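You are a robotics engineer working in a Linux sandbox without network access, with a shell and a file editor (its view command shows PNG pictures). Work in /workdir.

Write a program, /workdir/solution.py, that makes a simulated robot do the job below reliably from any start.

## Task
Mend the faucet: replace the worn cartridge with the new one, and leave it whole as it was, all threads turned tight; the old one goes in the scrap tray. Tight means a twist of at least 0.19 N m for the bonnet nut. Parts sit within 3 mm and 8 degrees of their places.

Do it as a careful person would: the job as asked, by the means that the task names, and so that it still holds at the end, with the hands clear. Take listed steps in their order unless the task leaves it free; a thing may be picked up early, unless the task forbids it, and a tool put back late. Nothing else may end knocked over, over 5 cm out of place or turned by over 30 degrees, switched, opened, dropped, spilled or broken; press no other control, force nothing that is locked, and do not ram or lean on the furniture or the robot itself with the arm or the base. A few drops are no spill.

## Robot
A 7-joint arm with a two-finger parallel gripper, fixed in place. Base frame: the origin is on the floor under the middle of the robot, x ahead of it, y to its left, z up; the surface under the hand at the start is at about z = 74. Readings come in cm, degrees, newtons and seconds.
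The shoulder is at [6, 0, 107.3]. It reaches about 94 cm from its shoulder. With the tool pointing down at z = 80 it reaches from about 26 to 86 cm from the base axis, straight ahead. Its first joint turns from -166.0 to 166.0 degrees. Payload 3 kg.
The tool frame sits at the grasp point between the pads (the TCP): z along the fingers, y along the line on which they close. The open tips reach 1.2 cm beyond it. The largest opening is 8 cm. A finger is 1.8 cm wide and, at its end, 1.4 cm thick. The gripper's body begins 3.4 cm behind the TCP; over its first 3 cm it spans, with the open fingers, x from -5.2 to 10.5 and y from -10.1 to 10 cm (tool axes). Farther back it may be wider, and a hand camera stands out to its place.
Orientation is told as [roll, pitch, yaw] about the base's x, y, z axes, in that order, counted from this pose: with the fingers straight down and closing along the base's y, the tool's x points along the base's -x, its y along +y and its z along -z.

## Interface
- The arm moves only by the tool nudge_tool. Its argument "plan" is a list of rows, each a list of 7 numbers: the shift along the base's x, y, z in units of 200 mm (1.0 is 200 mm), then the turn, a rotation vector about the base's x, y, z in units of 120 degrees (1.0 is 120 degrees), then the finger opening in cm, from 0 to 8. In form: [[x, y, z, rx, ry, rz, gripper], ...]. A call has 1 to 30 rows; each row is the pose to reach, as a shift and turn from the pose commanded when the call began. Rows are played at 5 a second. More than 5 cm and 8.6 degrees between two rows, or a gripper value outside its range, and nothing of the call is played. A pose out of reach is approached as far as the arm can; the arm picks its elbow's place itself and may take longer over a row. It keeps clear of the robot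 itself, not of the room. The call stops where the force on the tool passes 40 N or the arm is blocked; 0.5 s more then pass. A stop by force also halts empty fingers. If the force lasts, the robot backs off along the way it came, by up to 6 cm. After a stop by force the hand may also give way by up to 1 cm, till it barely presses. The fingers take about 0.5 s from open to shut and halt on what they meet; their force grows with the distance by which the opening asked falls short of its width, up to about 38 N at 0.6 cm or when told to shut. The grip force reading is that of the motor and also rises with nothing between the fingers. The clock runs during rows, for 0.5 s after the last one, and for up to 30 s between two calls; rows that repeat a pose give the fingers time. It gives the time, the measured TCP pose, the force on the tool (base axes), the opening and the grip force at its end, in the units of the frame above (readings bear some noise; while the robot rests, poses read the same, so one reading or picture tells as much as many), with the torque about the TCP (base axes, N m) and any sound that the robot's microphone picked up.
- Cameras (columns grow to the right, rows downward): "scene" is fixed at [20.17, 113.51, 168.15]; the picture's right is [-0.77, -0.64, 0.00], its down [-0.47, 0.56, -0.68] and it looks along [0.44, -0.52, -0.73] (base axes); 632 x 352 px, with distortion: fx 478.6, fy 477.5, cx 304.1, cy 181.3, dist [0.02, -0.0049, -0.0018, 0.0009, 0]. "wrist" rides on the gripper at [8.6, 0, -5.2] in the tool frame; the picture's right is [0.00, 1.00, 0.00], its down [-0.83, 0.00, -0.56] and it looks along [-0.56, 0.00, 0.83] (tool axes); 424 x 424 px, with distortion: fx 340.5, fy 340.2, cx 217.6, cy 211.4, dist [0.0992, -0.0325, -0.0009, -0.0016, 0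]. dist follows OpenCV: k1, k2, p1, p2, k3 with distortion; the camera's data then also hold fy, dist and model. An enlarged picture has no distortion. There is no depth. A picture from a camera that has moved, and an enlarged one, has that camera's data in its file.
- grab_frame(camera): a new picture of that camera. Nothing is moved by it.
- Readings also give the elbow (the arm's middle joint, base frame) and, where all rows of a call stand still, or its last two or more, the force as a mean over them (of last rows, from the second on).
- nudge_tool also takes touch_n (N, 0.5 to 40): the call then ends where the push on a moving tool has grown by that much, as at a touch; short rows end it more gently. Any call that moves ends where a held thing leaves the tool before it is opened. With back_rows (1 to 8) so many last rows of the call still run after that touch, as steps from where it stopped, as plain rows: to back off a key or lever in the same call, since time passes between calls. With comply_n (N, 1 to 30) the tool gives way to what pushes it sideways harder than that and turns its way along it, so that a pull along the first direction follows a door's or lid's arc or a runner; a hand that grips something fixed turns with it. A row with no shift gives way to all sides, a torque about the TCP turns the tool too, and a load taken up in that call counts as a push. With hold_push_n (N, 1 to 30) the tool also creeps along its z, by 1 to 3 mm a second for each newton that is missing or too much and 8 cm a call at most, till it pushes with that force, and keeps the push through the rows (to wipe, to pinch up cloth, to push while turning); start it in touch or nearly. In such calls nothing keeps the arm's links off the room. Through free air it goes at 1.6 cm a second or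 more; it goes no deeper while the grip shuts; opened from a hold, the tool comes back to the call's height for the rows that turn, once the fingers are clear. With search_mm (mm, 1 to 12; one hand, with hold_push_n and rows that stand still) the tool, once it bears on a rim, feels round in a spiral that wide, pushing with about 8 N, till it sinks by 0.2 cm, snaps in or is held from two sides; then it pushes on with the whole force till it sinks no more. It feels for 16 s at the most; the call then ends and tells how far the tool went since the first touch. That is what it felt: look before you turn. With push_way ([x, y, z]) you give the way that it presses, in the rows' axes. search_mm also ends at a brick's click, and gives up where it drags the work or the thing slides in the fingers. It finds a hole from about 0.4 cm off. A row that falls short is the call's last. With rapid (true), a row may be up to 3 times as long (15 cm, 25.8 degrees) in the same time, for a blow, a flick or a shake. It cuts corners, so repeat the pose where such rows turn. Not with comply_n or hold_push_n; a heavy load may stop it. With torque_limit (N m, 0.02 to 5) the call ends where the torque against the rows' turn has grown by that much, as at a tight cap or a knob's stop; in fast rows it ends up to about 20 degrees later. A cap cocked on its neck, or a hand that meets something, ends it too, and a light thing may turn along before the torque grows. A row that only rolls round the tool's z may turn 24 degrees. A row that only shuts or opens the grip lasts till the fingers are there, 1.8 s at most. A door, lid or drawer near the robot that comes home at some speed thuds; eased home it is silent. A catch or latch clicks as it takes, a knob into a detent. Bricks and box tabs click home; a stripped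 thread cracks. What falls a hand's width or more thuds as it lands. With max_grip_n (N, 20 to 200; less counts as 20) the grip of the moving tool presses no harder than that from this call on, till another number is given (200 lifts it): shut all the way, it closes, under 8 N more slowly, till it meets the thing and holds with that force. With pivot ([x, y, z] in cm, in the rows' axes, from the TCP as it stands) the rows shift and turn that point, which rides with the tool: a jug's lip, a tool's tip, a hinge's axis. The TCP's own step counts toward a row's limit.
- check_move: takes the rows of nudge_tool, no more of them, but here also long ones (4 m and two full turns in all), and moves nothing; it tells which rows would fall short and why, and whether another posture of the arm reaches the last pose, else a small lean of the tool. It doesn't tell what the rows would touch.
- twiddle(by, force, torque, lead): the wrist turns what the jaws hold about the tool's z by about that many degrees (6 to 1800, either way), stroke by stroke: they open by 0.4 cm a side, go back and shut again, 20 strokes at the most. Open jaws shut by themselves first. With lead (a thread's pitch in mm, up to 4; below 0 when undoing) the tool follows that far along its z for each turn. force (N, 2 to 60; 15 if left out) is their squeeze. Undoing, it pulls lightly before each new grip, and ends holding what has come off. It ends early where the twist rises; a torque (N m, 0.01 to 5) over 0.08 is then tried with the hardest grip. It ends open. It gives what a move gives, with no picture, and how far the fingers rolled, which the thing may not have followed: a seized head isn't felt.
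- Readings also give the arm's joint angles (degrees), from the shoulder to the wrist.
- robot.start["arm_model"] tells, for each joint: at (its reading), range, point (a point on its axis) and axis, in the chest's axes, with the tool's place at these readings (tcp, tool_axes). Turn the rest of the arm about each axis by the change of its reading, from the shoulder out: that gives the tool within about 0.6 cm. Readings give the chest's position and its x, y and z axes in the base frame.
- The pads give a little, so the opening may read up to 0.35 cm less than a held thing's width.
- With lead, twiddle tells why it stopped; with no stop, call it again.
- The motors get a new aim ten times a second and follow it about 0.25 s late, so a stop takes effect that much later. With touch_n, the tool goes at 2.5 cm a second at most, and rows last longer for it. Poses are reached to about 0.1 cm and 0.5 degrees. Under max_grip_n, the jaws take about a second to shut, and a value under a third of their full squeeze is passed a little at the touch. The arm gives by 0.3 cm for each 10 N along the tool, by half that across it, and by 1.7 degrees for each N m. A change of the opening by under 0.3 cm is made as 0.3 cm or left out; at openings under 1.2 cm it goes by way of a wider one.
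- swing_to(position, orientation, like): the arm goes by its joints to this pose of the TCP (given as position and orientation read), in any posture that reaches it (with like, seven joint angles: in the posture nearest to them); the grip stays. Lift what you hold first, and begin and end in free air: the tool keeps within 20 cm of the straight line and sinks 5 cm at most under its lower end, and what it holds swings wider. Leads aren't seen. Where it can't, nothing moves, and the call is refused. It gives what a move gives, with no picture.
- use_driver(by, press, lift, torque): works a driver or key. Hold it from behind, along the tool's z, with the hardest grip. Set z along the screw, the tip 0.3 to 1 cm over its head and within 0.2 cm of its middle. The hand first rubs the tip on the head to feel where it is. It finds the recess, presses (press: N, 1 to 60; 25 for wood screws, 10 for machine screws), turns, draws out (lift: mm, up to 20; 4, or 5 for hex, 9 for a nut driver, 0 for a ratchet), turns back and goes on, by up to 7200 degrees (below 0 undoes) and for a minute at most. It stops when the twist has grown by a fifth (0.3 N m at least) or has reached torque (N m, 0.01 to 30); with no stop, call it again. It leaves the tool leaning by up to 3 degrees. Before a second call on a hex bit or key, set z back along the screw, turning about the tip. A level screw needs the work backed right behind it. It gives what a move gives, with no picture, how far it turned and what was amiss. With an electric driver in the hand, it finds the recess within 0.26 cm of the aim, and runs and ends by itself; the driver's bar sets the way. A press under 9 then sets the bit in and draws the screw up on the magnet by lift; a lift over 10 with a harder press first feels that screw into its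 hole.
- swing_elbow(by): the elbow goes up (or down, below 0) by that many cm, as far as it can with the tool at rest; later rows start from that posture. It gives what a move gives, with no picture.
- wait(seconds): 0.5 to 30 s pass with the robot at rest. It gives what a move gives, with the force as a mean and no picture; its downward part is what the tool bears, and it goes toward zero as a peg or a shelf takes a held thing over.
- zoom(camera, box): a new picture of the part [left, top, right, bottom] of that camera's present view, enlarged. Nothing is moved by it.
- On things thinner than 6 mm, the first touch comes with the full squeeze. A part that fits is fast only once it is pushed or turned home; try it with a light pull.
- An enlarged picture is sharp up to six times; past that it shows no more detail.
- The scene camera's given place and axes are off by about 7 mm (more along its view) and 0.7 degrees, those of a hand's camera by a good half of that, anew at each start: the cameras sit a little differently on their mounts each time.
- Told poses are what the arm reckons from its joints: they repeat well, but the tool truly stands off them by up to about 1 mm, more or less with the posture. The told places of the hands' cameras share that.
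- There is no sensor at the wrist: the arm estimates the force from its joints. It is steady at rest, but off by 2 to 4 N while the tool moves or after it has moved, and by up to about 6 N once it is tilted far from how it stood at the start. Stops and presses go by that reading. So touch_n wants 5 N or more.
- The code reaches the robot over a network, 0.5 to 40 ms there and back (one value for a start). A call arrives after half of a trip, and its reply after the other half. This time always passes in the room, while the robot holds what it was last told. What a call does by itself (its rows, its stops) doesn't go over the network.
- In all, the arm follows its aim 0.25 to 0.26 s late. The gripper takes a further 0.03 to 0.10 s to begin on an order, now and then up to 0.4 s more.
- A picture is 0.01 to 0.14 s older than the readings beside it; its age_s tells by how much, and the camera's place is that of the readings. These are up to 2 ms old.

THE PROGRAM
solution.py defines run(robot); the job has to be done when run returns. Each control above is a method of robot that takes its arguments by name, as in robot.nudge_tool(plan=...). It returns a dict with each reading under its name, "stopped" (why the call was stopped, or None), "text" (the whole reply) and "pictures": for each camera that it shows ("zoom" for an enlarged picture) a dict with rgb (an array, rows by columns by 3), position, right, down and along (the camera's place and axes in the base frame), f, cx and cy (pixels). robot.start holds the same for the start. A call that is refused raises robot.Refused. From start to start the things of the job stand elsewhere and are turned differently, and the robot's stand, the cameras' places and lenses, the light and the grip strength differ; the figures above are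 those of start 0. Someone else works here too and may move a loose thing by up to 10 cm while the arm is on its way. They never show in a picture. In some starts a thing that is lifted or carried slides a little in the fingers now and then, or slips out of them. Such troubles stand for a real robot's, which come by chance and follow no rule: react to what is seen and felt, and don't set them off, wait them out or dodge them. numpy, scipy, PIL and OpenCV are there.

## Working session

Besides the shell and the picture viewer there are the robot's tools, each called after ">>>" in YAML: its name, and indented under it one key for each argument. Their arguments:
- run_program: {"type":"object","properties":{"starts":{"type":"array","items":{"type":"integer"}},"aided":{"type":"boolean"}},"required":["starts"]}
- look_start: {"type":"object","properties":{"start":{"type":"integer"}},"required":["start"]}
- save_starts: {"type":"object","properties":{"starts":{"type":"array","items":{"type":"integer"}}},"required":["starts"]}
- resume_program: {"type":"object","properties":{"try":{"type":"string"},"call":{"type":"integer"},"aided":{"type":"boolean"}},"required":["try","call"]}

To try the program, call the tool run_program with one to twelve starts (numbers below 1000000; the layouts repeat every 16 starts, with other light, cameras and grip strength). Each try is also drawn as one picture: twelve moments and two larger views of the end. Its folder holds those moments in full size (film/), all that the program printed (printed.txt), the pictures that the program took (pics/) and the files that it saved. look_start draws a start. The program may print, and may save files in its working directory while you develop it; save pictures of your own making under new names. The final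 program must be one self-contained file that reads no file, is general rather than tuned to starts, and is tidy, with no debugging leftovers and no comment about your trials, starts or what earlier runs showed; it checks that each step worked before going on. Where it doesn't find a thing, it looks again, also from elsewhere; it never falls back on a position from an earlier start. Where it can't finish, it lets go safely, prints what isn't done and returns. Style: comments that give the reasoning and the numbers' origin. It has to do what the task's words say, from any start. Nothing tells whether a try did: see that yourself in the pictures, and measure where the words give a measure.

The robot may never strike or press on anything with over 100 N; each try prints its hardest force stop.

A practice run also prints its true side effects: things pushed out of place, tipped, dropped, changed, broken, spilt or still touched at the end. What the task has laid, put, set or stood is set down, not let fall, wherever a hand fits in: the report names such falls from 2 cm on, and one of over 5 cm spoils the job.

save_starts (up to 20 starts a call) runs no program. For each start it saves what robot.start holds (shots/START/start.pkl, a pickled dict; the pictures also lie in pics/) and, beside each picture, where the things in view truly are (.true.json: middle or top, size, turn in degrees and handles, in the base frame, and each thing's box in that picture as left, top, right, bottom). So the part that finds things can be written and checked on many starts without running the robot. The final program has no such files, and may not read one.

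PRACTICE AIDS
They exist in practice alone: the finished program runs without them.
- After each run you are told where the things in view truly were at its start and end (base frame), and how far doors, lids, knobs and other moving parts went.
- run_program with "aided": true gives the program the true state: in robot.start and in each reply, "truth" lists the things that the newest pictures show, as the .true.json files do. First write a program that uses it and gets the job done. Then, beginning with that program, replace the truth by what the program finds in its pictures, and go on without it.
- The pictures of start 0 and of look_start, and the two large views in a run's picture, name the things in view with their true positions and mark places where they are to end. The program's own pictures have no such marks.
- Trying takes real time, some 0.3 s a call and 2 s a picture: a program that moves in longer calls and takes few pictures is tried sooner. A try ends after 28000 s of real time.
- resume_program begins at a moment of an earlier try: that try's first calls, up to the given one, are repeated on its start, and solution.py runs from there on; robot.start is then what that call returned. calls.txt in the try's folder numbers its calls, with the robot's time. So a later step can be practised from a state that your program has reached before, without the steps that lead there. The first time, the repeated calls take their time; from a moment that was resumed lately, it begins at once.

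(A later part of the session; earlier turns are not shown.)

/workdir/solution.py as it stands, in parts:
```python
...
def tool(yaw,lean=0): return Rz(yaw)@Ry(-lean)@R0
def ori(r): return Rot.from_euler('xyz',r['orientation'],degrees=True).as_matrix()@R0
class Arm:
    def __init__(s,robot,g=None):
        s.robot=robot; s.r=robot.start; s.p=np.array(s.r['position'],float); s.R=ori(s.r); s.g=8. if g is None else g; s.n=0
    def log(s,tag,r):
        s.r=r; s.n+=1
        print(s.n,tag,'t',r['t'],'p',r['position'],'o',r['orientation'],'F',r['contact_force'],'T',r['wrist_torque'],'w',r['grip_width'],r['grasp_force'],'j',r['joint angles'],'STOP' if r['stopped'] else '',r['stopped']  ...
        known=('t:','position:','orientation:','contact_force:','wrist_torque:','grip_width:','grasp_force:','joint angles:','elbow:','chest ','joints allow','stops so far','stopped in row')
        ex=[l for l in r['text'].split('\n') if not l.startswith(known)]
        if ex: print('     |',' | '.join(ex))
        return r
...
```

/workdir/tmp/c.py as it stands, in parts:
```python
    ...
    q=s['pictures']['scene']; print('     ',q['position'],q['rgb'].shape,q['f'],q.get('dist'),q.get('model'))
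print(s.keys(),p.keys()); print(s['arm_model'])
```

```bash
mkdir -p /workdir/src && cd /workdir && cat > src/a_core.py <<'E'
import cv2
import numpy as np
from scipy.optimize import least_squares
from scipy.spatial.transform import Rotation


class Trouble(Exception):
    """A step did not work and its retries are used up."""


# ---------------------------------------------------------------- geometry
# Lengths are in cm and angles in degrees throughout.

UP = np.array([0.0, 0.0, 1.0])
FINGERS_DOWN = np.diag([-1.0, 1.0, -1.0])   # tool axes at orientation [0, 0, 0]


def turn(axis, angle):
    return Rotation.from_euler(axis, angle, degrees=True).as_matrix()


def rotation(vector):
    return Rotation.from_rotvec(vector, degrees=True).as_matrix()


def rotation_vector(matrix):
    return Rotation.from_matrix(matrix).as_rotvec(degrees=True)


def norm(vector):
    return np.linalg.norm(vector, axis=-1)


def wrap(angle, period=360.0):
    return (angle + period / 2) % period - period / 2


def heading(vector):
    return np.degrees(np.arctan2(vector[1], vector[0]))


def along(angle):
    return np.array([np.cos(np.radians(angle)), np.sin(np.radians(angle)), 0.0])


def at_height(point, z):
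    return np.array([point[0], point[1], z], float)


def hand(yaw, lean=0.0):
    """Tool axes: fingers down, turned by yaw, the tips swung away from the camera by lean."""
    return turn('z', yaw) @ turn('y', -lean) @ FINGERS_DOWN


def yaw_and_tilt(axes):
    """Splits tool axes into a turn about the vertical and the tilt that remains."""
    x, y, z, w = Rotation.from_matrix(axes @ FINGERS_DOWN).as_quat()
    yaw = wrap(2 * np.degrees(np.arctan2(z, w)))
    return yaw, rotation_vector(turn('z', -yaw) @ axes @ FINGERS_DOWN)


# --------------------------------------------------------------------- arm

OPEN = 8.0
ROW_TURN = 8.0            # a row may turn 8.6 degrees
ROWS_PER_CALL = 20        # keeps a call's whole turn under 180 degrees
WRIST_TURN = (-100, 200)  # hand yaw less bearing: the last joint's range, with a margin
# From the arm's model: the wrist's centre lies 20.7 behind the TCP and 8.8 beside the tool's
# axis, and upper arm and forearm together are 71.9 long.
WRIST_BEHIND, WRIST_BESIDE, ARM_LENGTH = 20.7, 8.8, 71.9


class Arm:
    """Moves to absolute poses; the robot's rows are relative to its last commanded pose."""

    def __init__(self, robot):
        self.robot = robot
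        start = robot.start
        self.shoulder = (np.array(start['chest position'])
                         + np.array(start['arm_model']['point'][1]) @ np.array(start['chest axes']))
        self.opening = OPEN
        self.note(start)
        self.aim = (self.p, self.axes)

    def note(self, reply):
        self.p = np.array(reply['position'], float)
        self.axes = turn('xyz', reply['orientation']) @ FINGERS_DOWN
        self.width = reply['grip_width']
        self.force = np.array(reply['contact_force'], float)
        self.torque = np.array(reply['wrist_torque'], float)
        self.last_joint = reply['joint angles'][6]
        self.stopped = reply['stopped']
        self.text = reply['text']

    def bearing(self, point):
        return heading(point - self.shoulder)

    def radius(self, point):
        return norm((point - self.shoulder)[:2])

    def around(self, bearing, radius, z):
        return at_height(self.shoulder + radius * along(bearing), z)

    def wrist_turn(self, point, axes):
        """Hand yaw less bearing, unwrapped about the middle of the last joint's range."""
        middle = np.mean(WRIST_TURN)
        return middle + wrap(yaw_and_tilt(axes)[0] - self.bearing(point) - middle)

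    def reaches(self, point, axes, margin=0.6):
        fingers = axes[:, 2]
        to_shoulder = self.shoulder - (point - WRIST_BEHIND * fingers)
        beside = to_shoulder - (to_shoulder @ fingers) * fingers
        stretch = norm(to_shoulder - WRIST_BESIDE * beside / norm(beside))
        return (stretch < ARM_LENGTH - margin and self.radius(point) > 30
                and WRIST_TURN[0] <= self.wrist_turn(point, axes) <= WRIST_TURN[1])

    def play(self, poses, **options):
        """Plays poses as rows. True if the arm got to the last one."""
        for first in range(0, len(poses), ROWS_PER_CALL):
            batch = poses[first:first + ROWS_PER_CALL]
            p0, axes0 = self.aim
            rows = [np.r_[(p - p0) / 20, rotation_vector(axes @ axes0.T) / 120, self.opening].tolist()
                    for p, axes in batch]
            self.note(self.robot.nudge_tool(plan=rows, **options))
            self.aim = p1, axes1 = batch[-1]
            miss, twist = norm(self.p - p1), norm(rotation_vector(self.axes @ axes1.T))
            # Poses are reached to about 0.1 cm and 0.5 degrees. A greater miss means that the
            # robot's command is no longer the one reckoned here.
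            if self.stopped or miss > 0.15 or twist > 0.7:
                self.aim = (self.p, self.axes)
            if self.stopped or miss > 1.5:
                return False
        return True

    def line(self, point, axes=None, step=2.5, settle=0, **options):
        """Goes straight to a pose, by rows of at most step."""
        p0, axes0 = self.aim
        spin = rotation_vector((axes0 if axes is None else axes) @ axes0.T)
        count = int(max(1, np.ceil(norm(point - p0) / step), np.ceil(norm(spin) / ROW_TURN)))
        poses = [(p0 + (point - p0) * s, rotation(spin * s) @ axes0)
                 for s in np.arange(1, count + 1) / count]
        return self.play(poses + poses[-1:] * settle, **options)

    def arc(self, point, axes, step=3.5, settle=0):
        """Goes round the base to a pose, turning the wrist the way that stays within its range."""
        def polar(p, a):
            return np.r_[self.bearing(p), self.radius(p), p[2], self.wrist_turn(p, a), yaw_and_tilt(a)[1]]
        begin, end = polar(*self.aim), polar(point, axes)
        end[0] = begin[0] + wrap(end[0] - begin[0])
        change = end - begin
        length = norm([np.radians(change[0]) * max(begin[1], end[1]), change[1], change[2]])
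        spin = np.hypot(change[0] + change[3], norm(change[4:]))
        count = int(max(1, np.ceil(length / step), np.ceil(spin / (ROW_TURN - 0.5))))
        poses = []
        for s in np.arange(1, count + 1) / count:
            q = begin + change * s
            poses.append((self.around(*q[:3]), turn('z', q[0] + q[3]) @ rotation(q[4:]) @ FINGERS_DOWN))
        return self.play(poses + poses[-1:] * settle)

    def grip(self, opening, **options):
        self.opening = float(np.clip(opening, 0, OPEN))
        self.play([self.aim] * 3, **options)

    def twiddle(self, **options):
        self.note(self.robot.twiddle(**options))
        self.aim = (self.p, self.axes)


# ----------------------------------------------------------------- cameras

class View:
    """An undistorted picture and the pinhole camera that took it."""

    def __init__(self, picture, origin, axes):
        self.rgb = np.asarray(picture['rgb'])
        self.f = picture['f']
        self.centre = np.array([picture['cx'], picture['cy']])
        self.origin, self.axes = origin, axes
        if 'dist' in picture:
            self.rgb = cv2.undistort(self.rgb, lens_matrix(picture), np.array(picture['dist'], float),
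                                     None, lens_matrix(dict(picture, fy=self.f)))

    def project(self, points):
        seen = (points - self.origin) @ self.axes
        return self.f * seen[..., :2] / np.maximum(seen[..., 2:], 0.1) + self.centre

    def rays(self, pixels):
        flat = (np.asarray(pixels, float) - self.centre) / self.f
        return np.concatenate([flat, np.ones_like(flat[..., :1])], -1) @ self.axes.T

    def on_level(self, pixels, z):
        """Where the pixels' rays meet the level z (very far away if they never do)."""
        rays = self.rays(pixels)
        return self.origin + rays * (z - self.origin[2]) / np.minimum(rays[..., 2:], -1e-3)

    def shows(self, pixels, border=2):
        height, width = self.rgb.shape[:2]
        return ((pixels >= border) & (pixels <= [width - 1 - border, height - 1 - border])).all(-1)


def lens_matrix(picture):
    return np.array([[picture['f'], 0, picture['cx']],
                     [0, picture.get('fy', picture['f']), picture['cy']], [0, 0, 1.0]])


def told_pose(picture):
    u, _, vt = np.linalg.svd(np.array([picture['right'], picture['down'], picture['along']], float).T)
    return np.array(picture['position'], float), u @ vt


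class Eye:
    """The wrist camera. Its place on the hand starts as told and is then calibrated."""

    def __init__(self, robot, arm):
        self.robot, self.arm = robot, arm
        self.lens = robot.start['pictures']['wrist']
        origin, axes = told_pose(self.lens)
        self.told = (arm.axes.T @ (origin - arm.p), arm.axes.T @ axes)
        self.offset, self.axes = self.told

    def view(self, picture):
        view = View(picture, self.arm.p + self.arm.axes @ self.offset, self.arm.axes @ self.axes)
        view.tool = (self.arm.p, self.arm.axes)
        return view

    def look(self):
        return self.view(self.robot.grab_frame(camera='wrist')['pictures']['wrist'])

    def zoom(self, point, radius):
        """An enlarged picture of what lies within radius of a point."""
        seen = (self.arm.axes.T @ (point - self.arm.p) - self.offset) @ self.axes
        size = np.array(np.shape(self.lens['rgb'])[1::-1])
        depth = max(seen[2], 1.0)
        middle = self.lens['f'] * seen[:2] / depth + [self.lens['cx'], self.lens['cy']]
        half = np.clip(self.lens['f'] * radius / depth, size.min() / 12, size.min() / 2)   # sharp up to 6 times
        middle = np.clip(middle, half, size - half)
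        box = np.r_[middle - half, middle + half].round().astype(int).tolist()
        return self.view(self.robot.zoom(camera='wrist', box=box)['pictures']['zoom'])

    def facing(self, point, axes, distance):
        """The TCP's place that puts a point in the middle of the picture."""
        return point - axes @ (self.offset + distance * self.axes[:, 2])


def shares(rgb):
    """Red, green and blue as shares of their sum; the 20 keeps dark noise colourless."""
    values = np.asarray(rgb, np.float32)
    return np.moveaxis(values / (values.sum(-1, keepdims=True) + 20), -1, 0)


def is_blue(rgb):
    r, g, b = shares(rgb)
    return (b - r > 0.13) & (b > g)


def is_red(rgb):
    # Wood, brass and brown have green midway between red and blue; in red paint it falls short.
    r, g, b = shares(rgb)
    return (r - 2 * g + b > 0.17) & (r > 1.3 * b)


def patches(view, mask, z, least=4):
    """The mask's connected patches as (pixel, point, area in cm2), taken to lie level at z."""
    count, _, stats, centres = cv2.connectedComponentsWithStats(mask.astype(np.uint8))
    found = []
    for pixels, centre in zip(stats[1:, cv2.CC_STAT_AREA], centres[1:]):
        if pixels >= least:
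            point, right, down = view.on_level(centre + [[0, 0], [1, 0], [0, 1]], z)
            found.append((centre, point, pixels * norm(np.cross(right - point, down - point))))
    return found
E
cat > src/b_find.py <<'E'


# ------------------------------------------- finding the faucet by its mark
# The handle's top bears a blue and a red square side by side.

TABLE = 74.0              # as told; the mark's measured height corrects it
MARK_HEIGHT = 20.7        # over the table, on the whole faucet
MARK_PITCH, MARK_AREA = 0.6, 0.33


def find_marks(view, z, slack=1.5):
    """Pairs of a blue and a red patch that have the mark's size, within a factor of slack."""
    def squares(mask):
        return [p for p in patches(view, mask, z) if slack ** -2.5 < p[2] / MARK_AREA < slack ** 2]
    reds = squares(is_red(view.rgb))
    return [(np.array([blue[0], red[0]]), np.array([blue[1], red[1]]))
            for blue in squares(is_blue(view.rgb)) for red in reds
            if 1 / slack < norm(blue[1] - red[1]) / MARK_PITCH < slack]


def nearest_mark(view, point, within, slack=1.3):
    marks = [m for m in find_marks(view, point[2], slack) if norm(m[1].mean(0) - point) < within]
    return min(marks, key=lambda m: norm(m[1].mean(0) - point), default=None)


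def fit_mount(eye, sightings, squares):
    """Fits the camera's place on the hand and the mark's place to all sightings of the mark."""
    def mount(x):
        return eye.told[0] + x[:3], eye.told[1] @ rotation(x[3:6])

    def misses(x):
        offset, axes = mount(x)
        out = []
        for view, pixels in sightings:
            p, tool = view.tool
            seen = ((x[6:].reshape(2, 3) - p) @ tool - offset) @ axes
            out.append(seen[:, :2] - (pixels - view.centre) / view.f * seen[:, 2:])
        return np.ravel(out)

    def residuals(x):
        # Weights: a sighting is good to 0.02; the mount is told to about 0.6 and 0.5 degrees;
        # the two squares lie level; their height is known to about 1.
        return np.r_[misses(x) / 0.02, x[:3] / 0.6, x[3:6] / 0.5, (x[8] - x[11]) / 0.02, x[8] - squares[0, 2]]

    x = least_squares(residuals, np.r_[np.zeros(6), squares.ravel()]).x
    x = least_squares(residuals, x, loss='soft_l1', f_scale=2).x
    return mount(x), x[6:].reshape(2, 3), np.sqrt(np.mean(misses(x) ** 2))


def calibrate(arm, eye, squares):
    """Looks at the mark from all round. Returns the two squares' places, or None if it is no mark.

    Turning the hand shows where the camera sits across the tool, leaning shows where it sits
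    along it, and near against far views tell a turned camera from a shifted one."""
    guess = squares
    sightings = []
    plan = [(0, 0, 24), (0, 20, 17), (0, 0, 15), (-80, 0, 15), (90, 0, 15), (90, 20, 17), (90, -20, 17),
            (180, 0, 15), (180, -20, 17), (180, -10, 26)]
    for wrist, lean, distance in plan:
        mark = squares.mean(0)
        bearing = arm.bearing(mark)
        axes = hand(bearing + wrist, lean)
        point = eye.facing(mark, axes, distance)
        point[2] = max(point[2], mark[2] + 5)      # fingers and camera stay over the handle
        point = next((p for p in (point - back * along(bearing) for back in range(7))
                      if arm.reaches(p, axes)), None)
        if point is None or not arm.arc(point, axes, settle=2):
            continue
        spread = 3.0 if len(sightings) < 5 else 1.5
        view = eye.zoom(mark, spread)
        seen = nearest_mark(view, mark, spread)
        if seen is not None:
            sightings.append((view, seen[0]))
            (eye.offset, eye.axes), squares, miss = fit_mount(eye, sightings, guess)
        elif not sightings and distance < 17:
            break
    if len(sightings) >= 6 and miss < 0.05 and abs(squares[0, 2] - guess[0, 2]) < 3:
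        return squares
    eye.offset, eye.axes = eye.told
    return None


def find_faucet(robot, arm, eye):
    """Sweeps the table with the wrist camera, first where the scene camera points."""
    level = TABLE + MARK_HEIGHT
    scene = robot.start['pictures']['scene']
    hint = View(scene, *told_pose(scene)).on_level([scene['cx'], scene['cy']], TABLE)
    arm.line(at_height(arm.p, max(arm.p[2], level + 14)))
    for radius, distance in ((70, 28), (50, 28), (74, 20)):
        for swing in (0, 18, -18, 36, -36, 54, -54):
            bearing = arm.bearing(hint) + swing
            axes = hand(bearing)
            if not arm.arc(eye.facing(arm.around(bearing, radius, level), axes, distance), axes, settle=1):
                continue
            for _, squares in find_marks(eye.look(), level, slack=2.2):
                mark = squares.mean(0)
                closer = nearest_mark(eye.zoom(mark, 3.0), mark, 2.0) if arm.radius(mark) < 84 else None
                if closer is not None:
                    squares = calibrate(arm, eye, closer[1])
                    if squares is not None:
                        return squares
                    break
    raise Trouble('the faucet was not found')
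E
cat > src/dbg.py <<'E'


# ======================= development hooks (not part of the final program)
import pickle, sys, time, traceback
np.set_printoptions(precision=2, suppress=True, linewidth=170)
LOG = open('log.txt', 'w'); REC = []; TRUTH = {}; NOTES = {}
def dbg(*a):
    print(*a, file=LOG); LOG.flush()
def where():
    names = []
    f = sys._getframe(2)
    while f and len(names) < 7:
        n = f.f_code.co_name
        if n in ('run', 'real_run', '<module>'): break
        if n not in ('play', 'call', 'view', '<lambda>', '<genexpr>', '<listcomp>'): names.append(n)
        f = f.f_back
    return '<'.join(names)
class Spy:
    def __init__(s, robot):
        s._r = robot; s.start = robot.start; s.Refused = robot.Refused; s.n = 0; s.truth(robot.start)
    def truth(s, r):
        for t in r.get('truth', []):
            if 'centre' in t:
                if TRUTH.get(t['name']) != t: dbg('         T', t['name'], t['centre'], 'yaw', t['yaw'], 'tilt', t['tilt'])
                TRUTH[t['name']] = t
    def __getattr__(s, name):
        def call(**kw):
            r = getattr(s._r, name)(**kw); s.n += 1
            o = {k: v for k, v in kw.items() if k != 'plan'}
            if 'position' in r:
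                known = ('t:','position:','orientation:','contact_force:','wrist_torque:','grip_width:','grasp_force:','joint angles:','elbow:','chest ','joints allow','stops so far','stopped in row','mean force')
                ex = [l[:110] for l in r['text'].split('\n') if not l.startswith(known)]
                dbg(s.n, where(), o or '', 't', r['t'], 'p', r['position'], 'o', r['orientation'], 'F', r['contact_force'], 'Tz', r['wrist_torque'][2], 'w', r['grip_width'], r['grasp_force'], ('STOP ' + r['stopped'][:75]) if r['stopped'] else '', ' | '.join(ex))
            else:
                dbg(s.n, where(), name, o)
            s.truth(r); s.last = r
            return r
        return call
_view = Eye.view
def _rec_view(self, picture):
    v = _view(self, picture); v.n = self.robot.n
    REC.append(dict(n=v.n, tag=NOTES.get('tag', ''), where=where(), png=cv2.imencode('.png', v.rgb)[1].tobytes(), f=v.f, centre=v.centre, origin=v.origin, axes=v.axes, tool=v.tool,
                    width=self.arm.width, truth=self.robot.last.get('truth'), mount=(self.offset, self.axes)))
    return v
Eye.view = _rec_view
real_run = run
def run(robot):
    spy = Spy(robot); t0 = time.process_time()
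    try:
        real_run(spy)
    except Exception:
        traceback.print_exc(file=LOG); print(traceback.format_exc()[-600:])
    finally:
        dbg('cpu', time.process_time() - t0)
        pickle.dump(dict(views=REC, notes=NOTES), open('rec.pkl', 'wb')); LOG.flush()
E
cat > src/x_run1.py <<'E'
def run(robot):
    arm = Arm(robot); eye = Eye(robot, arm)
    _fit = fit_mount
    sq = find_faucet(robot, arm, eye)
    NOTES['squares'] = sq
    print('squares', sq.mean(0), heading(sq[1]-sq[0]), norm(sq[1]-sq[0]), 'mount', eye.offset - eye.told[0], rotation_vector(eye.told[1].T @ eye.axes), robot.n)
    b = arm.bearing(sq[0])
    NOTES['tag'] = 'survey'
    for sw in (30, 0, -30, -60):
        arm.arc(arm.around(b + sw, 36, 112), hand(b + sw), settle=1); eye.look()
E
cat > build.sh <<'E'
#!/bin/bash
# build.sh files... -> solution.py
cd /workdir; cat "$@" > solution.py; python3 -m py_compile solution.py && echo built $(wc -l < solution.py) lines
E
chmod +x build.sh; ./build.sh src/a_core.py src/b_find.py src/x_run1.py src/dbg.py
```

```text
built 438 lines
```

>>> run_program:
  starts: [10,1]
  aided: true

```text
start 10: the program ran to its end; ended at 41 s after 34 calls; force stops 0; side effects: none; picture: runs/020_start10/film.png
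truly, at the start (base frame, cm): new cartridge middle [82.6, 31.4, 78.1], turned -119.0 degrees; faucet handle middle [66.4, 45.0, 93.2], turned -90.0 degrees; trim dome middle [70.0, 45.0, 88.7], turned -90.0 degrees; scrap tray top [71.0, 12.0, 74.4], turned -90.0 degrees
truly, at the end (base frame, cm): new cartridge middle [82.6, 31.4, 78.1], turned -119.0 degrees; faucet handle middle [66.4, 45.0, 93.2], turned -90.0 degrees; trim dome middle [70.0, 45.0, 88.7], turned -90.0 degrees; scrap tray top [71.0, 12.0, 74.4], turned -90.0 degrees
squares [69.09 44.98 94.83] 89.98934224805355 0.5968024843468815 mount [-0.7  -0.23  0.61] [-0.01 -0.13  0.63] 25

start 1: the program ran to its end; ended at 45 s after 38 calls; force stops 0; side effects: none; picture: runs/020_start1/film.png
truly, at the start (base frame, cm): new cartridge middle [29.7, 50.8, 78.1], turned 50.0 degrees; faucet handle middle [20.0, 66.4, 93.2], turned 0.0 degrees; trim dome middle [20.0, 70.0, 88.7], turned 0.0 degrees; scrap tray top [35.9, 64.0, 74.4], turned -2.0 degrees
truly, at the end (base frame, cm): new cartridge middle [29.7, 50.8, 78.1], turned 50.0 degrees; faucet handle middle [20.0, 66.4, 93.2], turned 0.0 degrees; trim dome middle [20.0, 70.0, 88.7], turned 0.0 degrees; scrap tray top [35.9, 64.0, 74.4], turned -2.0 degrees
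squares [19.98 69.1  94.78] -179.57569418896307 0.5984231756903896 mount [-0.14  0.06  0.04] [-0.16  0.12 -0.07] 29
```

>>> run_program:
  starts: [32,34,35,36,37,38,39,40,41,43,44,46]
  aided: true

```text
start 32: the program ran to its end; ended at 43 s after 36 calls; force stops 0; side effects: none; picture: runs/021_start32/film.png
truly, at the start (base frame, cm): new cartridge middle [73.1, 33.8, 78.1], turned 94.0 degrees; faucet handle middle [61.4, 50.0, 93.2], turned -90.0 degrees; trim dome middle [65.0, 50.0, 88.7], turned -90.0 degrees; scrap tray top [53.7, 34.6, 74.4], turned 100.0 degrees
truly, at the end (base frame, cm): new cartridge middle [73.1, 33.8, 78.1], turned 94.0 degrees; faucet handle middle [61.4, 50.0, 93.2], turned -90.0 degrees; trim dome middle [65.0, 50.0, 88.7], turned -90.0 degrees; scrap tray top [53.7, 34.6, 74.4], turned 100.0 degrees
squares [64.06 49.99 94.84] 90.09038383035977 0.5878191441069635 mount [-0.03  0.23  0.27] [-0.09 -0.12 -0.06] 27

start 34: the program ran to its end; ended at 41 s after 36 calls; force stops 0; side effects: none; picture: runs/021_start34/film.png
truly, at the start (base frame, cm): new cartridge middle [60.7, 14.9, 78.1], turned 143.0 degrees; faucet handle middle [61.4, 35.0, 93.2], turned -90.0 degrees; trim dome middle [65.0, 35.0, 88.7], turned -90.0 degrees; scrap tray top [66.0, 2.0, 74.4], turned -90.0 degrees
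truly, at the end (base frame, cm): new cartridge middle [60.7, 14.9, 78.1], turned 143.0 degrees; faucet handle middle [61.4, 35.0, 93.2], turned -90.0 degrees; trim dome middle [65.0, 35.0, 88.7], turned -90.0 degrees; scrap tray top [66.0, 2.0, 74.4], turned -90.0 degrees
squares [64.04 35.03 94.77] 89.92266385838656 0.5996943799693507 mount [-0.2   0.46  0.07] [-0.13  0.15  0.1 ] 27

start 35: the program ran to its end; ended at 40 s after 34 calls; force stops 0; side effects: none; picture: runs/021_start35/film.png
truly, at the start (base frame, cm): new cartridge middle [62.4, 30.1, 78.1], turned -74.0 degrees; faucet handle middle [54.0, 46.9, 93.2], turned -45.0 degrees; trim dome middle [56.6, 49.5, 88.7], turned -45.0 degrees; scrap tray top [80.6, 26.9, 74.4], turned -45.0 degrees
truly, at the end (base frame, cm): new cartridge middle [62.4, 30.1, 78.1], turned -74.0 degrees; faucet handle middle [54.0, 46.9, 93.2], turned -45.0 degrees; trim dome middle [56.6, 49.5, 88.7], turned -45.0 degrees; scrap tray top [80.6, 26.9, 74.4], turned -45.0 degrees
squares [55.97 48.86 94.79] 135.15492267239472 0.5803874411209706 mount [0.4  0.13 0.24] [ 0.17 -0.09 -0.11] 25

start 36: the program ran to its end; ended at 39 s after 34 calls; force stops 0; side effects: none; picture: runs/021_start36/film.png
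truly, at the start (base frame, cm): new cartridge middle [75.0, 35.0, 78.1], turned 143.0 degrees; faucet handle middle [61.4, 45.0, 93.2], turned -90.0 degrees; trim dome middle [65.0, 45.0, 88.7], turned -90.0 degrees; scrap tray top [66.0, 12.0, 74.4], turned -90.0 degrees
truly, at the end (base frame, cm): new cartridge middle [75.0, 35.0, 78.1], turned 143.0 degrees; faucet handle middle [61.4, 45.0, 93.2], turned -90.0 degrees; trim dome middle [65.0, 45.0, 88.7], turned -90.0 degrees; scrap tray top [66.0, 12.0, 74.4], turned -90.0 degrees
squares [64.07 45.02 94.74] 89.88025783520422 0.6059804440382461 mount [-0.16  0.39 -0.15] [ 0.05 -0.11  0.09] 25

start 37: the program ran to its end; ended at 43 s after 34 calls; force stops 0; side effects: none; picture: runs/021_start37/film.png
truly, at the start (base frame, cm): new cartridge middle [18.8, 62.4, 78.1], turned -89.0 degrees; faucet handle middle [0.0, 66.4, 93.2], turned 0.0 degrees; trim dome middle [0.0, 70.0, 88.7], turned 0.0 degrees; scrap tray top [33.0, 71.0, 74.4], turned 0.0 degrees
truly, at the end (base frame, cm): new cartridge middle [18.8, 62.4, 78.1], turned -89.0 degrees; faucet handle middle [0.0, 66.4, 93.2], turned 0.0 degrees; trim dome middle [0.0, 70.0, 88.7], turned 0.0 degrees; scrap tray top [33.0, 71.0, 74.4], turned 0.0 degrees
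squares [ 0.03 69.07 94.79] -179.94728109073108 0.6092004742947138 mount [ 0.08 -0.21  0.13] [ 0.42 -0.59 -0.01] 25

start 38: the program ran to its end; ended at 41 s after 34 calls; force stops 0; side effects: none; picture: runs/021_start38/film.png
truly, at the start (base frame, cm): new cartridge middle [12.8, 78.9, 78.1], turned 106.0 degrees; faucet handle middle [0.0, 66.4, 93.2], turned 0.0 degrees; trim dome middle [0.0, 70.0, 88.7], turned 0.0 degrees; scrap tray top [33.0, 71.0, 74.4], turned 0.0 degrees
truly, at the end (base frame, cm): new cartridge middle [12.8, 78.9, 78.1], turned 106.0 degrees; faucet handle middle [0.0, 66.4, 93.2], turned 0.0 degrees; trim dome middle [0.0, 70.0, 88.7], turned 0.0 degrees; scrap tray top [33.0, 71.0, 74.4], turned 0.0 degrees
squares [-0.03 69.11 94.78] 179.85733390826312 0.5972740864324715 mount [-0.29  0.22  0.07] [0.07 0.21 0.08] 25

start 39: the program ran to its end; ended at 39 s after 34 calls; force stops 0; side effects: none; picture: runs/021_start39/film.png
truly, at the start (base frame, cm): new cartridge middle [54.3, 23.0, 78.1], turned -60.0 degrees; faucet handle middle [61.4, 40.0, 93.2], turned -90.0 degrees; trim dome middle [65.0, 40.0, 88.7], turned -90.0 degrees; scrap tray top [66.0, 7.0, 74.4], turned -90.0 degrees
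truly, at the end (base frame, cm): new cartridge middle [54.3, 23.0, 78.1], turned -60.0 degrees; faucet handle middle [61.4, 40.0, 93.2], turned -90.0 degrees; trim dome middle [65.0, 40.0, 88.7], turned -90.0 degrees; scrap tray top [66.0, 7.0, 74.4], turned -90.0 degrees
squares [64.11 39.95 94.81] 89.66031170101965 0.5915675687294376 mount [-0.32 -0.02 -0.12] [-0.22  0.04  0.06] 25

start 40: the program ran to its end; ended at 39 s after 34 calls; force stops 0; side effects: none; picture: runs/021_start40/film.png
truly, at the start (base frame, cm): new cartridge middle [61.1, 48.6, 78.1], turned -154.0 degrees; faucet handle middle [46.9, 54.0, 93.2], turned -45.0 degrees; trim dome middle [49.5, 56.6, 88.7], turned -45.0 degrees; scrap tray top [73.5, 33.9, 74.4], turned -45.0 degrees
truly, at the end (base frame, cm): faucet handle middle [46.9, 54.0, 93.2], turned -45.0 degrees; trim dome middle [49.5, 56.6, 88.7], turned -45.0 degrees; scrap tray top [73.5, 33.9, 74.4], turned -45.0 degrees
squares [48.83 55.92 94.83] 134.91340004914218 0.6085617610155056 mount [ 0.1   0.41 -0.41] [-0.42  0.22  0.16] 25

start 41: the program ran to its end; ended at 42 s after 36 calls; force stops 0; side effects: none; picture: runs/021_start41/film.png
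truly, at the start (base frame, cm): new cartridge middle [68.5, 32.4, 78.1], turned 165.0 degrees; faucet handle middle [61.4, 45.0, 93.2], turned -90.0 degrees; trim dome middle [65.0, 45.0, 88.7], turned -90.0 degrees; scrap tray top [66.0, 12.0, 74.4], turned -90.0 degrees
truly, at the end (base frame, cm): new cartridge middle [68.5, 32.4, 78.1], turned 165.0 degrees; faucet handle middle [61.4, 45.0, 93.2], turned -90.0 degrees; trim dome middle [65.0, 45.0, 88.7], turned -90.0 degrees; scrap tray top [66.0, 12.0, 74.4], turned -90.0 degrees
squares [64.08 44.97 94.73] 89.90535275048812 0.6230232156732979 mount [ 0.06 -0.22  0.03] [-0.18  0.32  0.02] 27

start 43: the program ran to its end; ended at 40 s after 34 calls; force stops 0; side effects: none; picture: runs/021_start43/film.png
truly, at the start (base frame, cm): new cartridge middle [58.2, 40.5, 78.1], turned 43.0 degrees; faucet handle middle [61.4, 45.0, 93.2], turned -90.0 degrees; trim dome middle [65.0, 45.0, 88.7], turned -90.0 degrees; scrap tray top [66.0, 12.0, 74.4], turned -90.0 degrees
truly, at the end (base frame, cm): new cartridge middle [58.2, 40.5, 78.1], turned 43.0 degrees; faucet handle middle [61.4, 45.0, 93.2], turned -90.0 degrees; trim dome middle [65.0, 45.0, 88.7], turned -90.0 degrees; scrap tray top [66.0, 12.0, 74.4], turned -90.0 degrees
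squares [64.09 45.08 94.89] 89.99448346577144 0.5599601482317096 mount [-0.56  0.1   0.16] [-0.44  0.56  0.15] 25

start 44: the program ran to its end; ended at 39 s after 34 calls; force stops 0; side effects: none; picture: runs/021_start44/film.png
truly, at the start (base frame, cm): new cartridge middle [74.6, 26.3, 78.1], turned 135.0 degrees; faucet handle middle [66.4, 40.0, 93.2], turned -90.0 degrees; trim dome middle [70.0, 40.0, 88.7], turned -90.0 degrees; scrap tray top [71.0, 7.0, 74.4], turned -90.0 degrees
truly, at the end (base frame, cm): new cartridge middle [74.6, 26.3, 78.1], turned 135.0 degrees; faucet handle middle [66.4, 40.0, 93.2], turned -90.0 degrees; trim dome middle [70.0, 40.0, 88.7], turned -90.0 degrees; scrap tray top [71.0, 7.0, 74.4], turned -90.0 degrees
squares [68.99 40.03 94.76] 90.03265796484965 0.6177210505029846 mount [-0.2   0.05  0.22] [ 0.36 -0.06  0.02] 25

start 46: the program ran to its end; ended at 43 s after 34 calls; force stops 0; side effects: none; picture: runs/021_start46/film.png
truly, at the start (base frame, cm): new cartridge middle [25.6, 68.9, 78.1], turned 52.0 degrees; faucet handle middle [10.0, 66.4, 93.2], turned 0.0 degrees; trim dome middle [10.0, 70.0, 88.7], turned 0.0 degrees; scrap tray top [37.5, 67.7, 74.4], turned 77.0 degrees
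truly, at the end (base frame, cm): new cartridge middle [25.6, 68.9, 78.1], turned 52.0 degrees; faucet handle middle [10.0, 66.4, 93.2], turned 0.0 degrees; trim dome middle [10.0, 70.0, 88.7], turned 0.0 degrees; scrap tray top [37.5, 67.7, 74.4], turned 77.0 degrees
squares [10.04 69.07 94.77] 179.42056812757542 0.5815669691239206 mount [0.03 0.08 1.1 ] [-0.26  0.45 -0.16] 25
```

```bash
cd /workdir; cat > tools/rec.py <<'E'
import pickle,glob,sys
_src=''.join(open('/workdir/src/'+f).read() for f in ('a_core.py','b_find.py'))
import os
for f in ('c_table.py','d_parts.py','e_fit.py'):
    if os.path.exists('/workdir/src/'+f): _src+=open('/workdir/src/'+f).read()
exec(_src)
np.set_printoptions(precision=2,suppress=True,linewidth=170)
def load(run):
    d=pickle.load(open(f'/workdir/runs/{run}/rec.pkl','rb')); out=[]
    for r in d['views']:
        v=View(dict(rgb=cv2.imdecode(np.frombuffer(r['png'],'u1'),1),f=r['f'],cx=r['centre'][0],cy=r['centre'][1]),r['origin'],r['axes'])
        v.tool=r['tool']; v.n=r['n']; v.tag=r['tag']; v.where=r['where']; v.width=r['width']; v.run=run
        v.truth={t['name']:t for t in (r['truth'] or []) if 'centre' in t}; out.append(v)
    return out,d['notes']
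def runs(*pats): return [p.split('/')[-1] for pat in pats for p in sorted(glob.glob('/workdir/runs/'+pat))]
def sheet(ims,cols,cell,out='/workdir/tmp/m.png',labels=None):
    rows=(len(ims)+cols-1)//cols; h=int(cell*ims[0].shape[0]/ims[0].shape[1]); M=np.zeros((rows*h,cols*cell,3),'u1')
    for k,im in enumerate(ims):
        t=cv2.resize(np.ascontiguousarray(im),(cell,h),interpolation=cv2.INTER_AREA if im.shape[1]>cell else cv2.INTER_CUBIC)
        if labels: cv2.putText(t,str(labels[k]),(3,13),0,.42,(0,0,0),3); cv2.putText(t,str(labels[k]),(3,13),0,.42,(255,255,0),1)
        M[k//cols*h:k//cols*h+h,k%cols*cell:k%cols*cell+cell]=t
    cv2.imwrite(out,M[...,::-1])
E
cat > tmp/s.py <<'E'
exec(open('/workdir/tools/rec.py').read())
ims=[];lab=[]
for r in runs('020*','021*'):
    V,N=load(r); S=[v for v in V if v.tag=='survey']
    for v in S[:3]: ims.append(v.rgb); lab.append(r[4:])
sheet(ims,9,210,labels=lab)
E
python3 tmp/s.py
```

```text
(no output)
```

View /workdir/tmp/m.png

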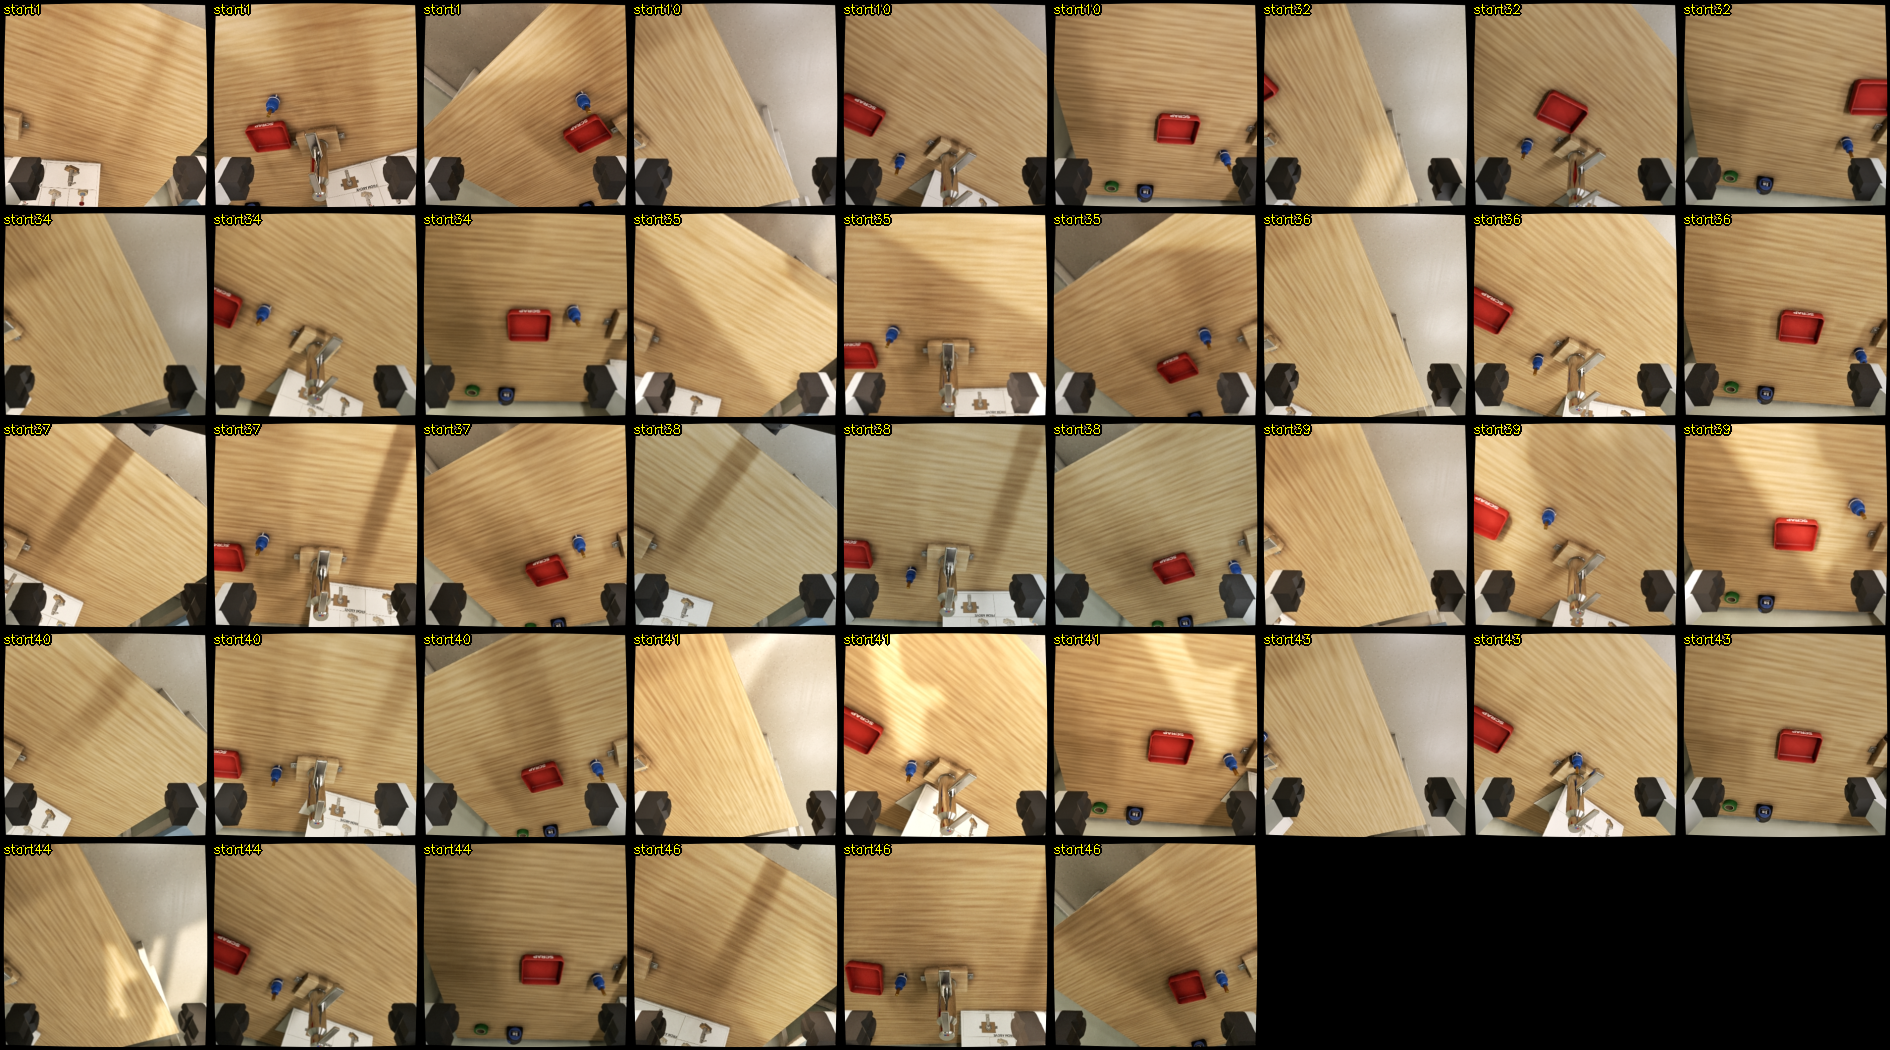

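```bash
cd /workdir; cat > tmp/s.py <<'E'
exec(open('/workdir/tools/rec.py').read())
ims=[];lab=[]
g=np.arange(-90,90.1,1.0); X,Y=np.meshgrid(g+6,g,indexing='ij'); P=np.stack([X,Y,np.full_like(X,74)],-1)
for r in runs('020*','021*'):
    V,N=load(r); S=[v for v in V if v.tag=='survey']
    allw=[]
    for v in S:
        im=cv2.GaussianBlur(v.rgb,(0,0),1.5); uv=v.project(P).astype('f4'); ok=v.shows(uv,12)
        c=cv2.remap(im,uv[...,0],uv[...,1],cv2.INTER_LINEAR); R,G,B=shares(c)
        w=np.where(ok&~is_red(c)&(R>=G-.01),R-B,np.nan); allw.append(w)
    allw=np.array(allw); m=np.nanmedian(allw[1:]); W=np.nan_to_num(np.nanmax(np.nan_to_num(allw,nan=-1),0)/m)
    im=cv2.applyColorMap(np.clip(W*200,0,255).astype('u1'),cv2.COLORMAP_JET)[...,::-1].copy()
    im[(W<.7)&(W>.66)]=0
    ims.append(im[::-1,::-1][:150,:150]); lab.append(r[4:]+' %.2f'%m)
sheet(ims,5,380,labels=lab)
E
python3 tmp/s.py
```

```text
(no output)
```

View /workdir/tmp/m.png

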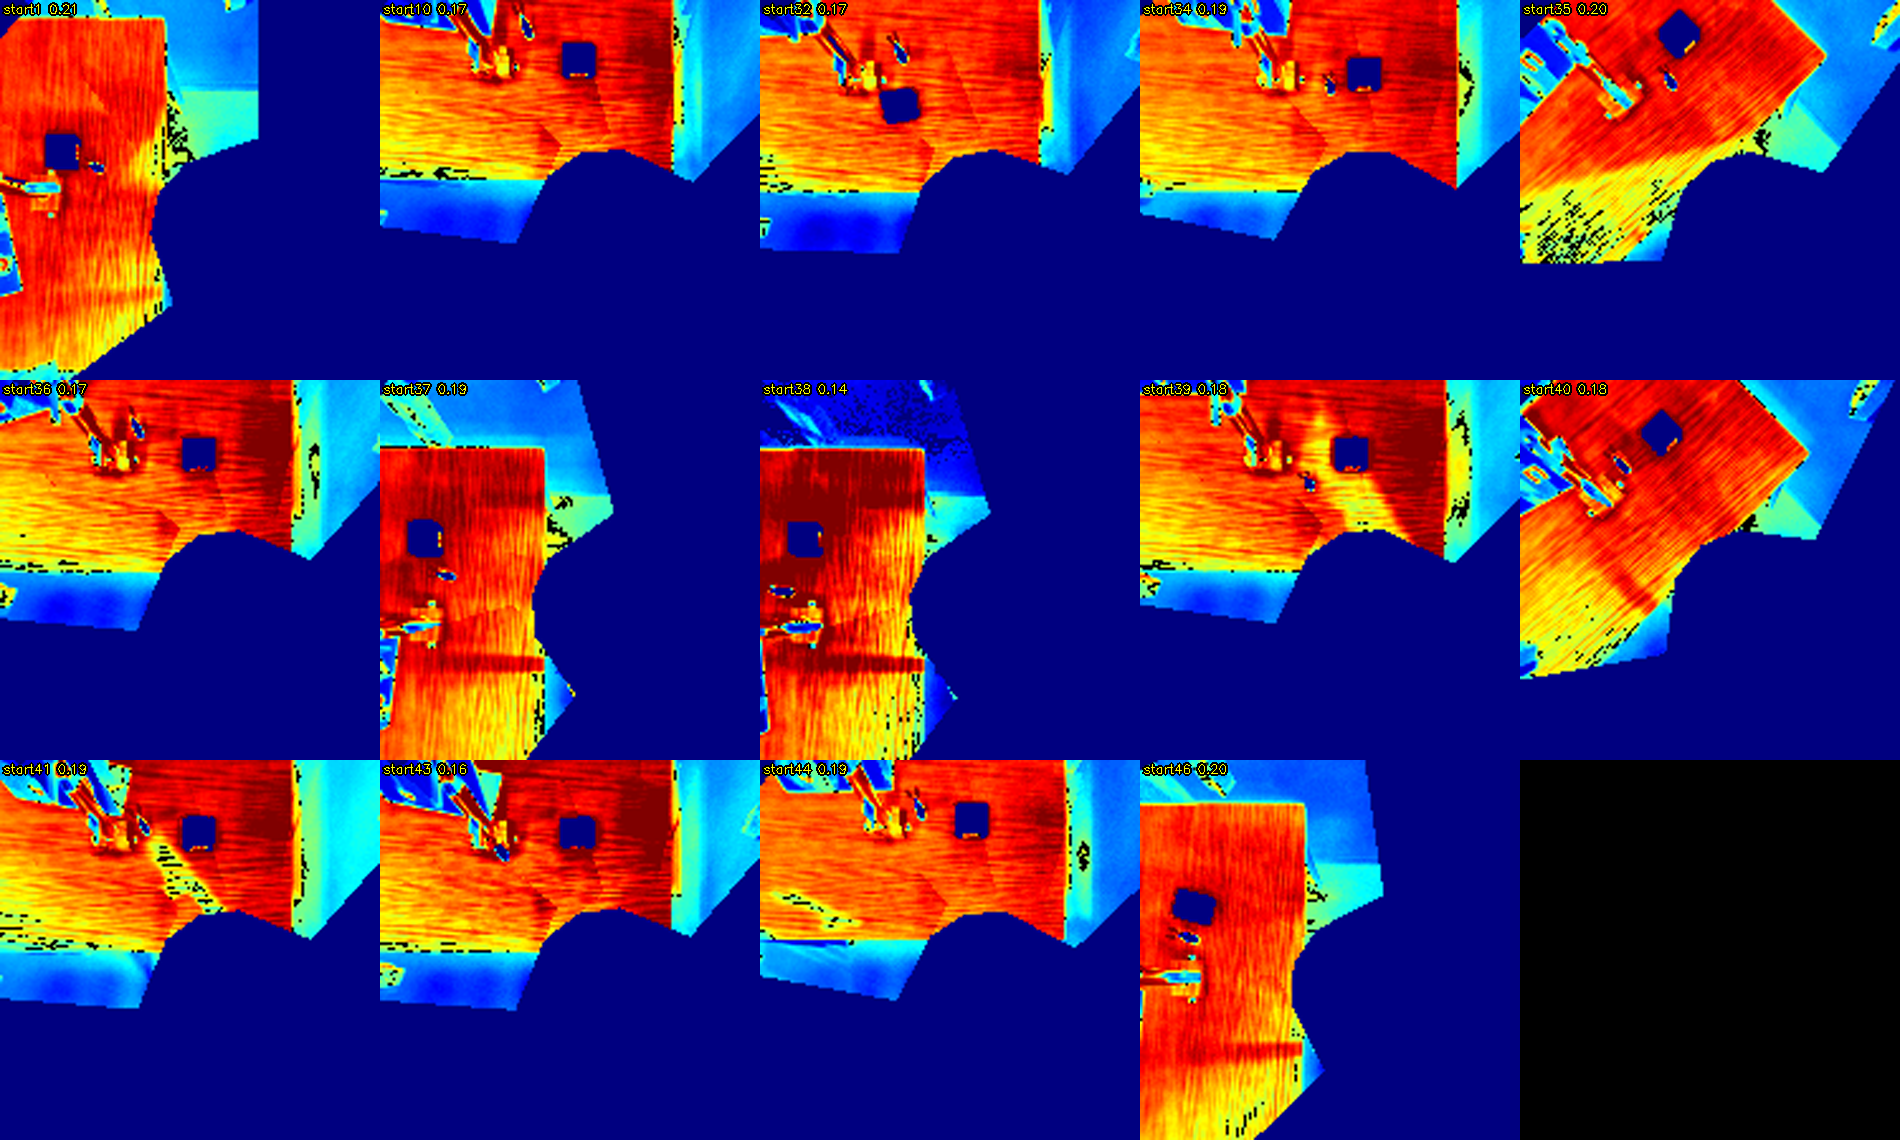

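```bash
cd /workdir; sed -i 's/w=np.where(ok&~is_red(c)&(R>=G-.01),R-B,np.nan)/w=np.where(ok\&~is_red(c),c[...,0].astype(float)-c[...,2],np.nan)/; s/(W<.7)&(W>.66)/(W<.62)\&(W>.58)/' tmp/s.py; python3 tmp/s.py
```

```text
(no output)
```

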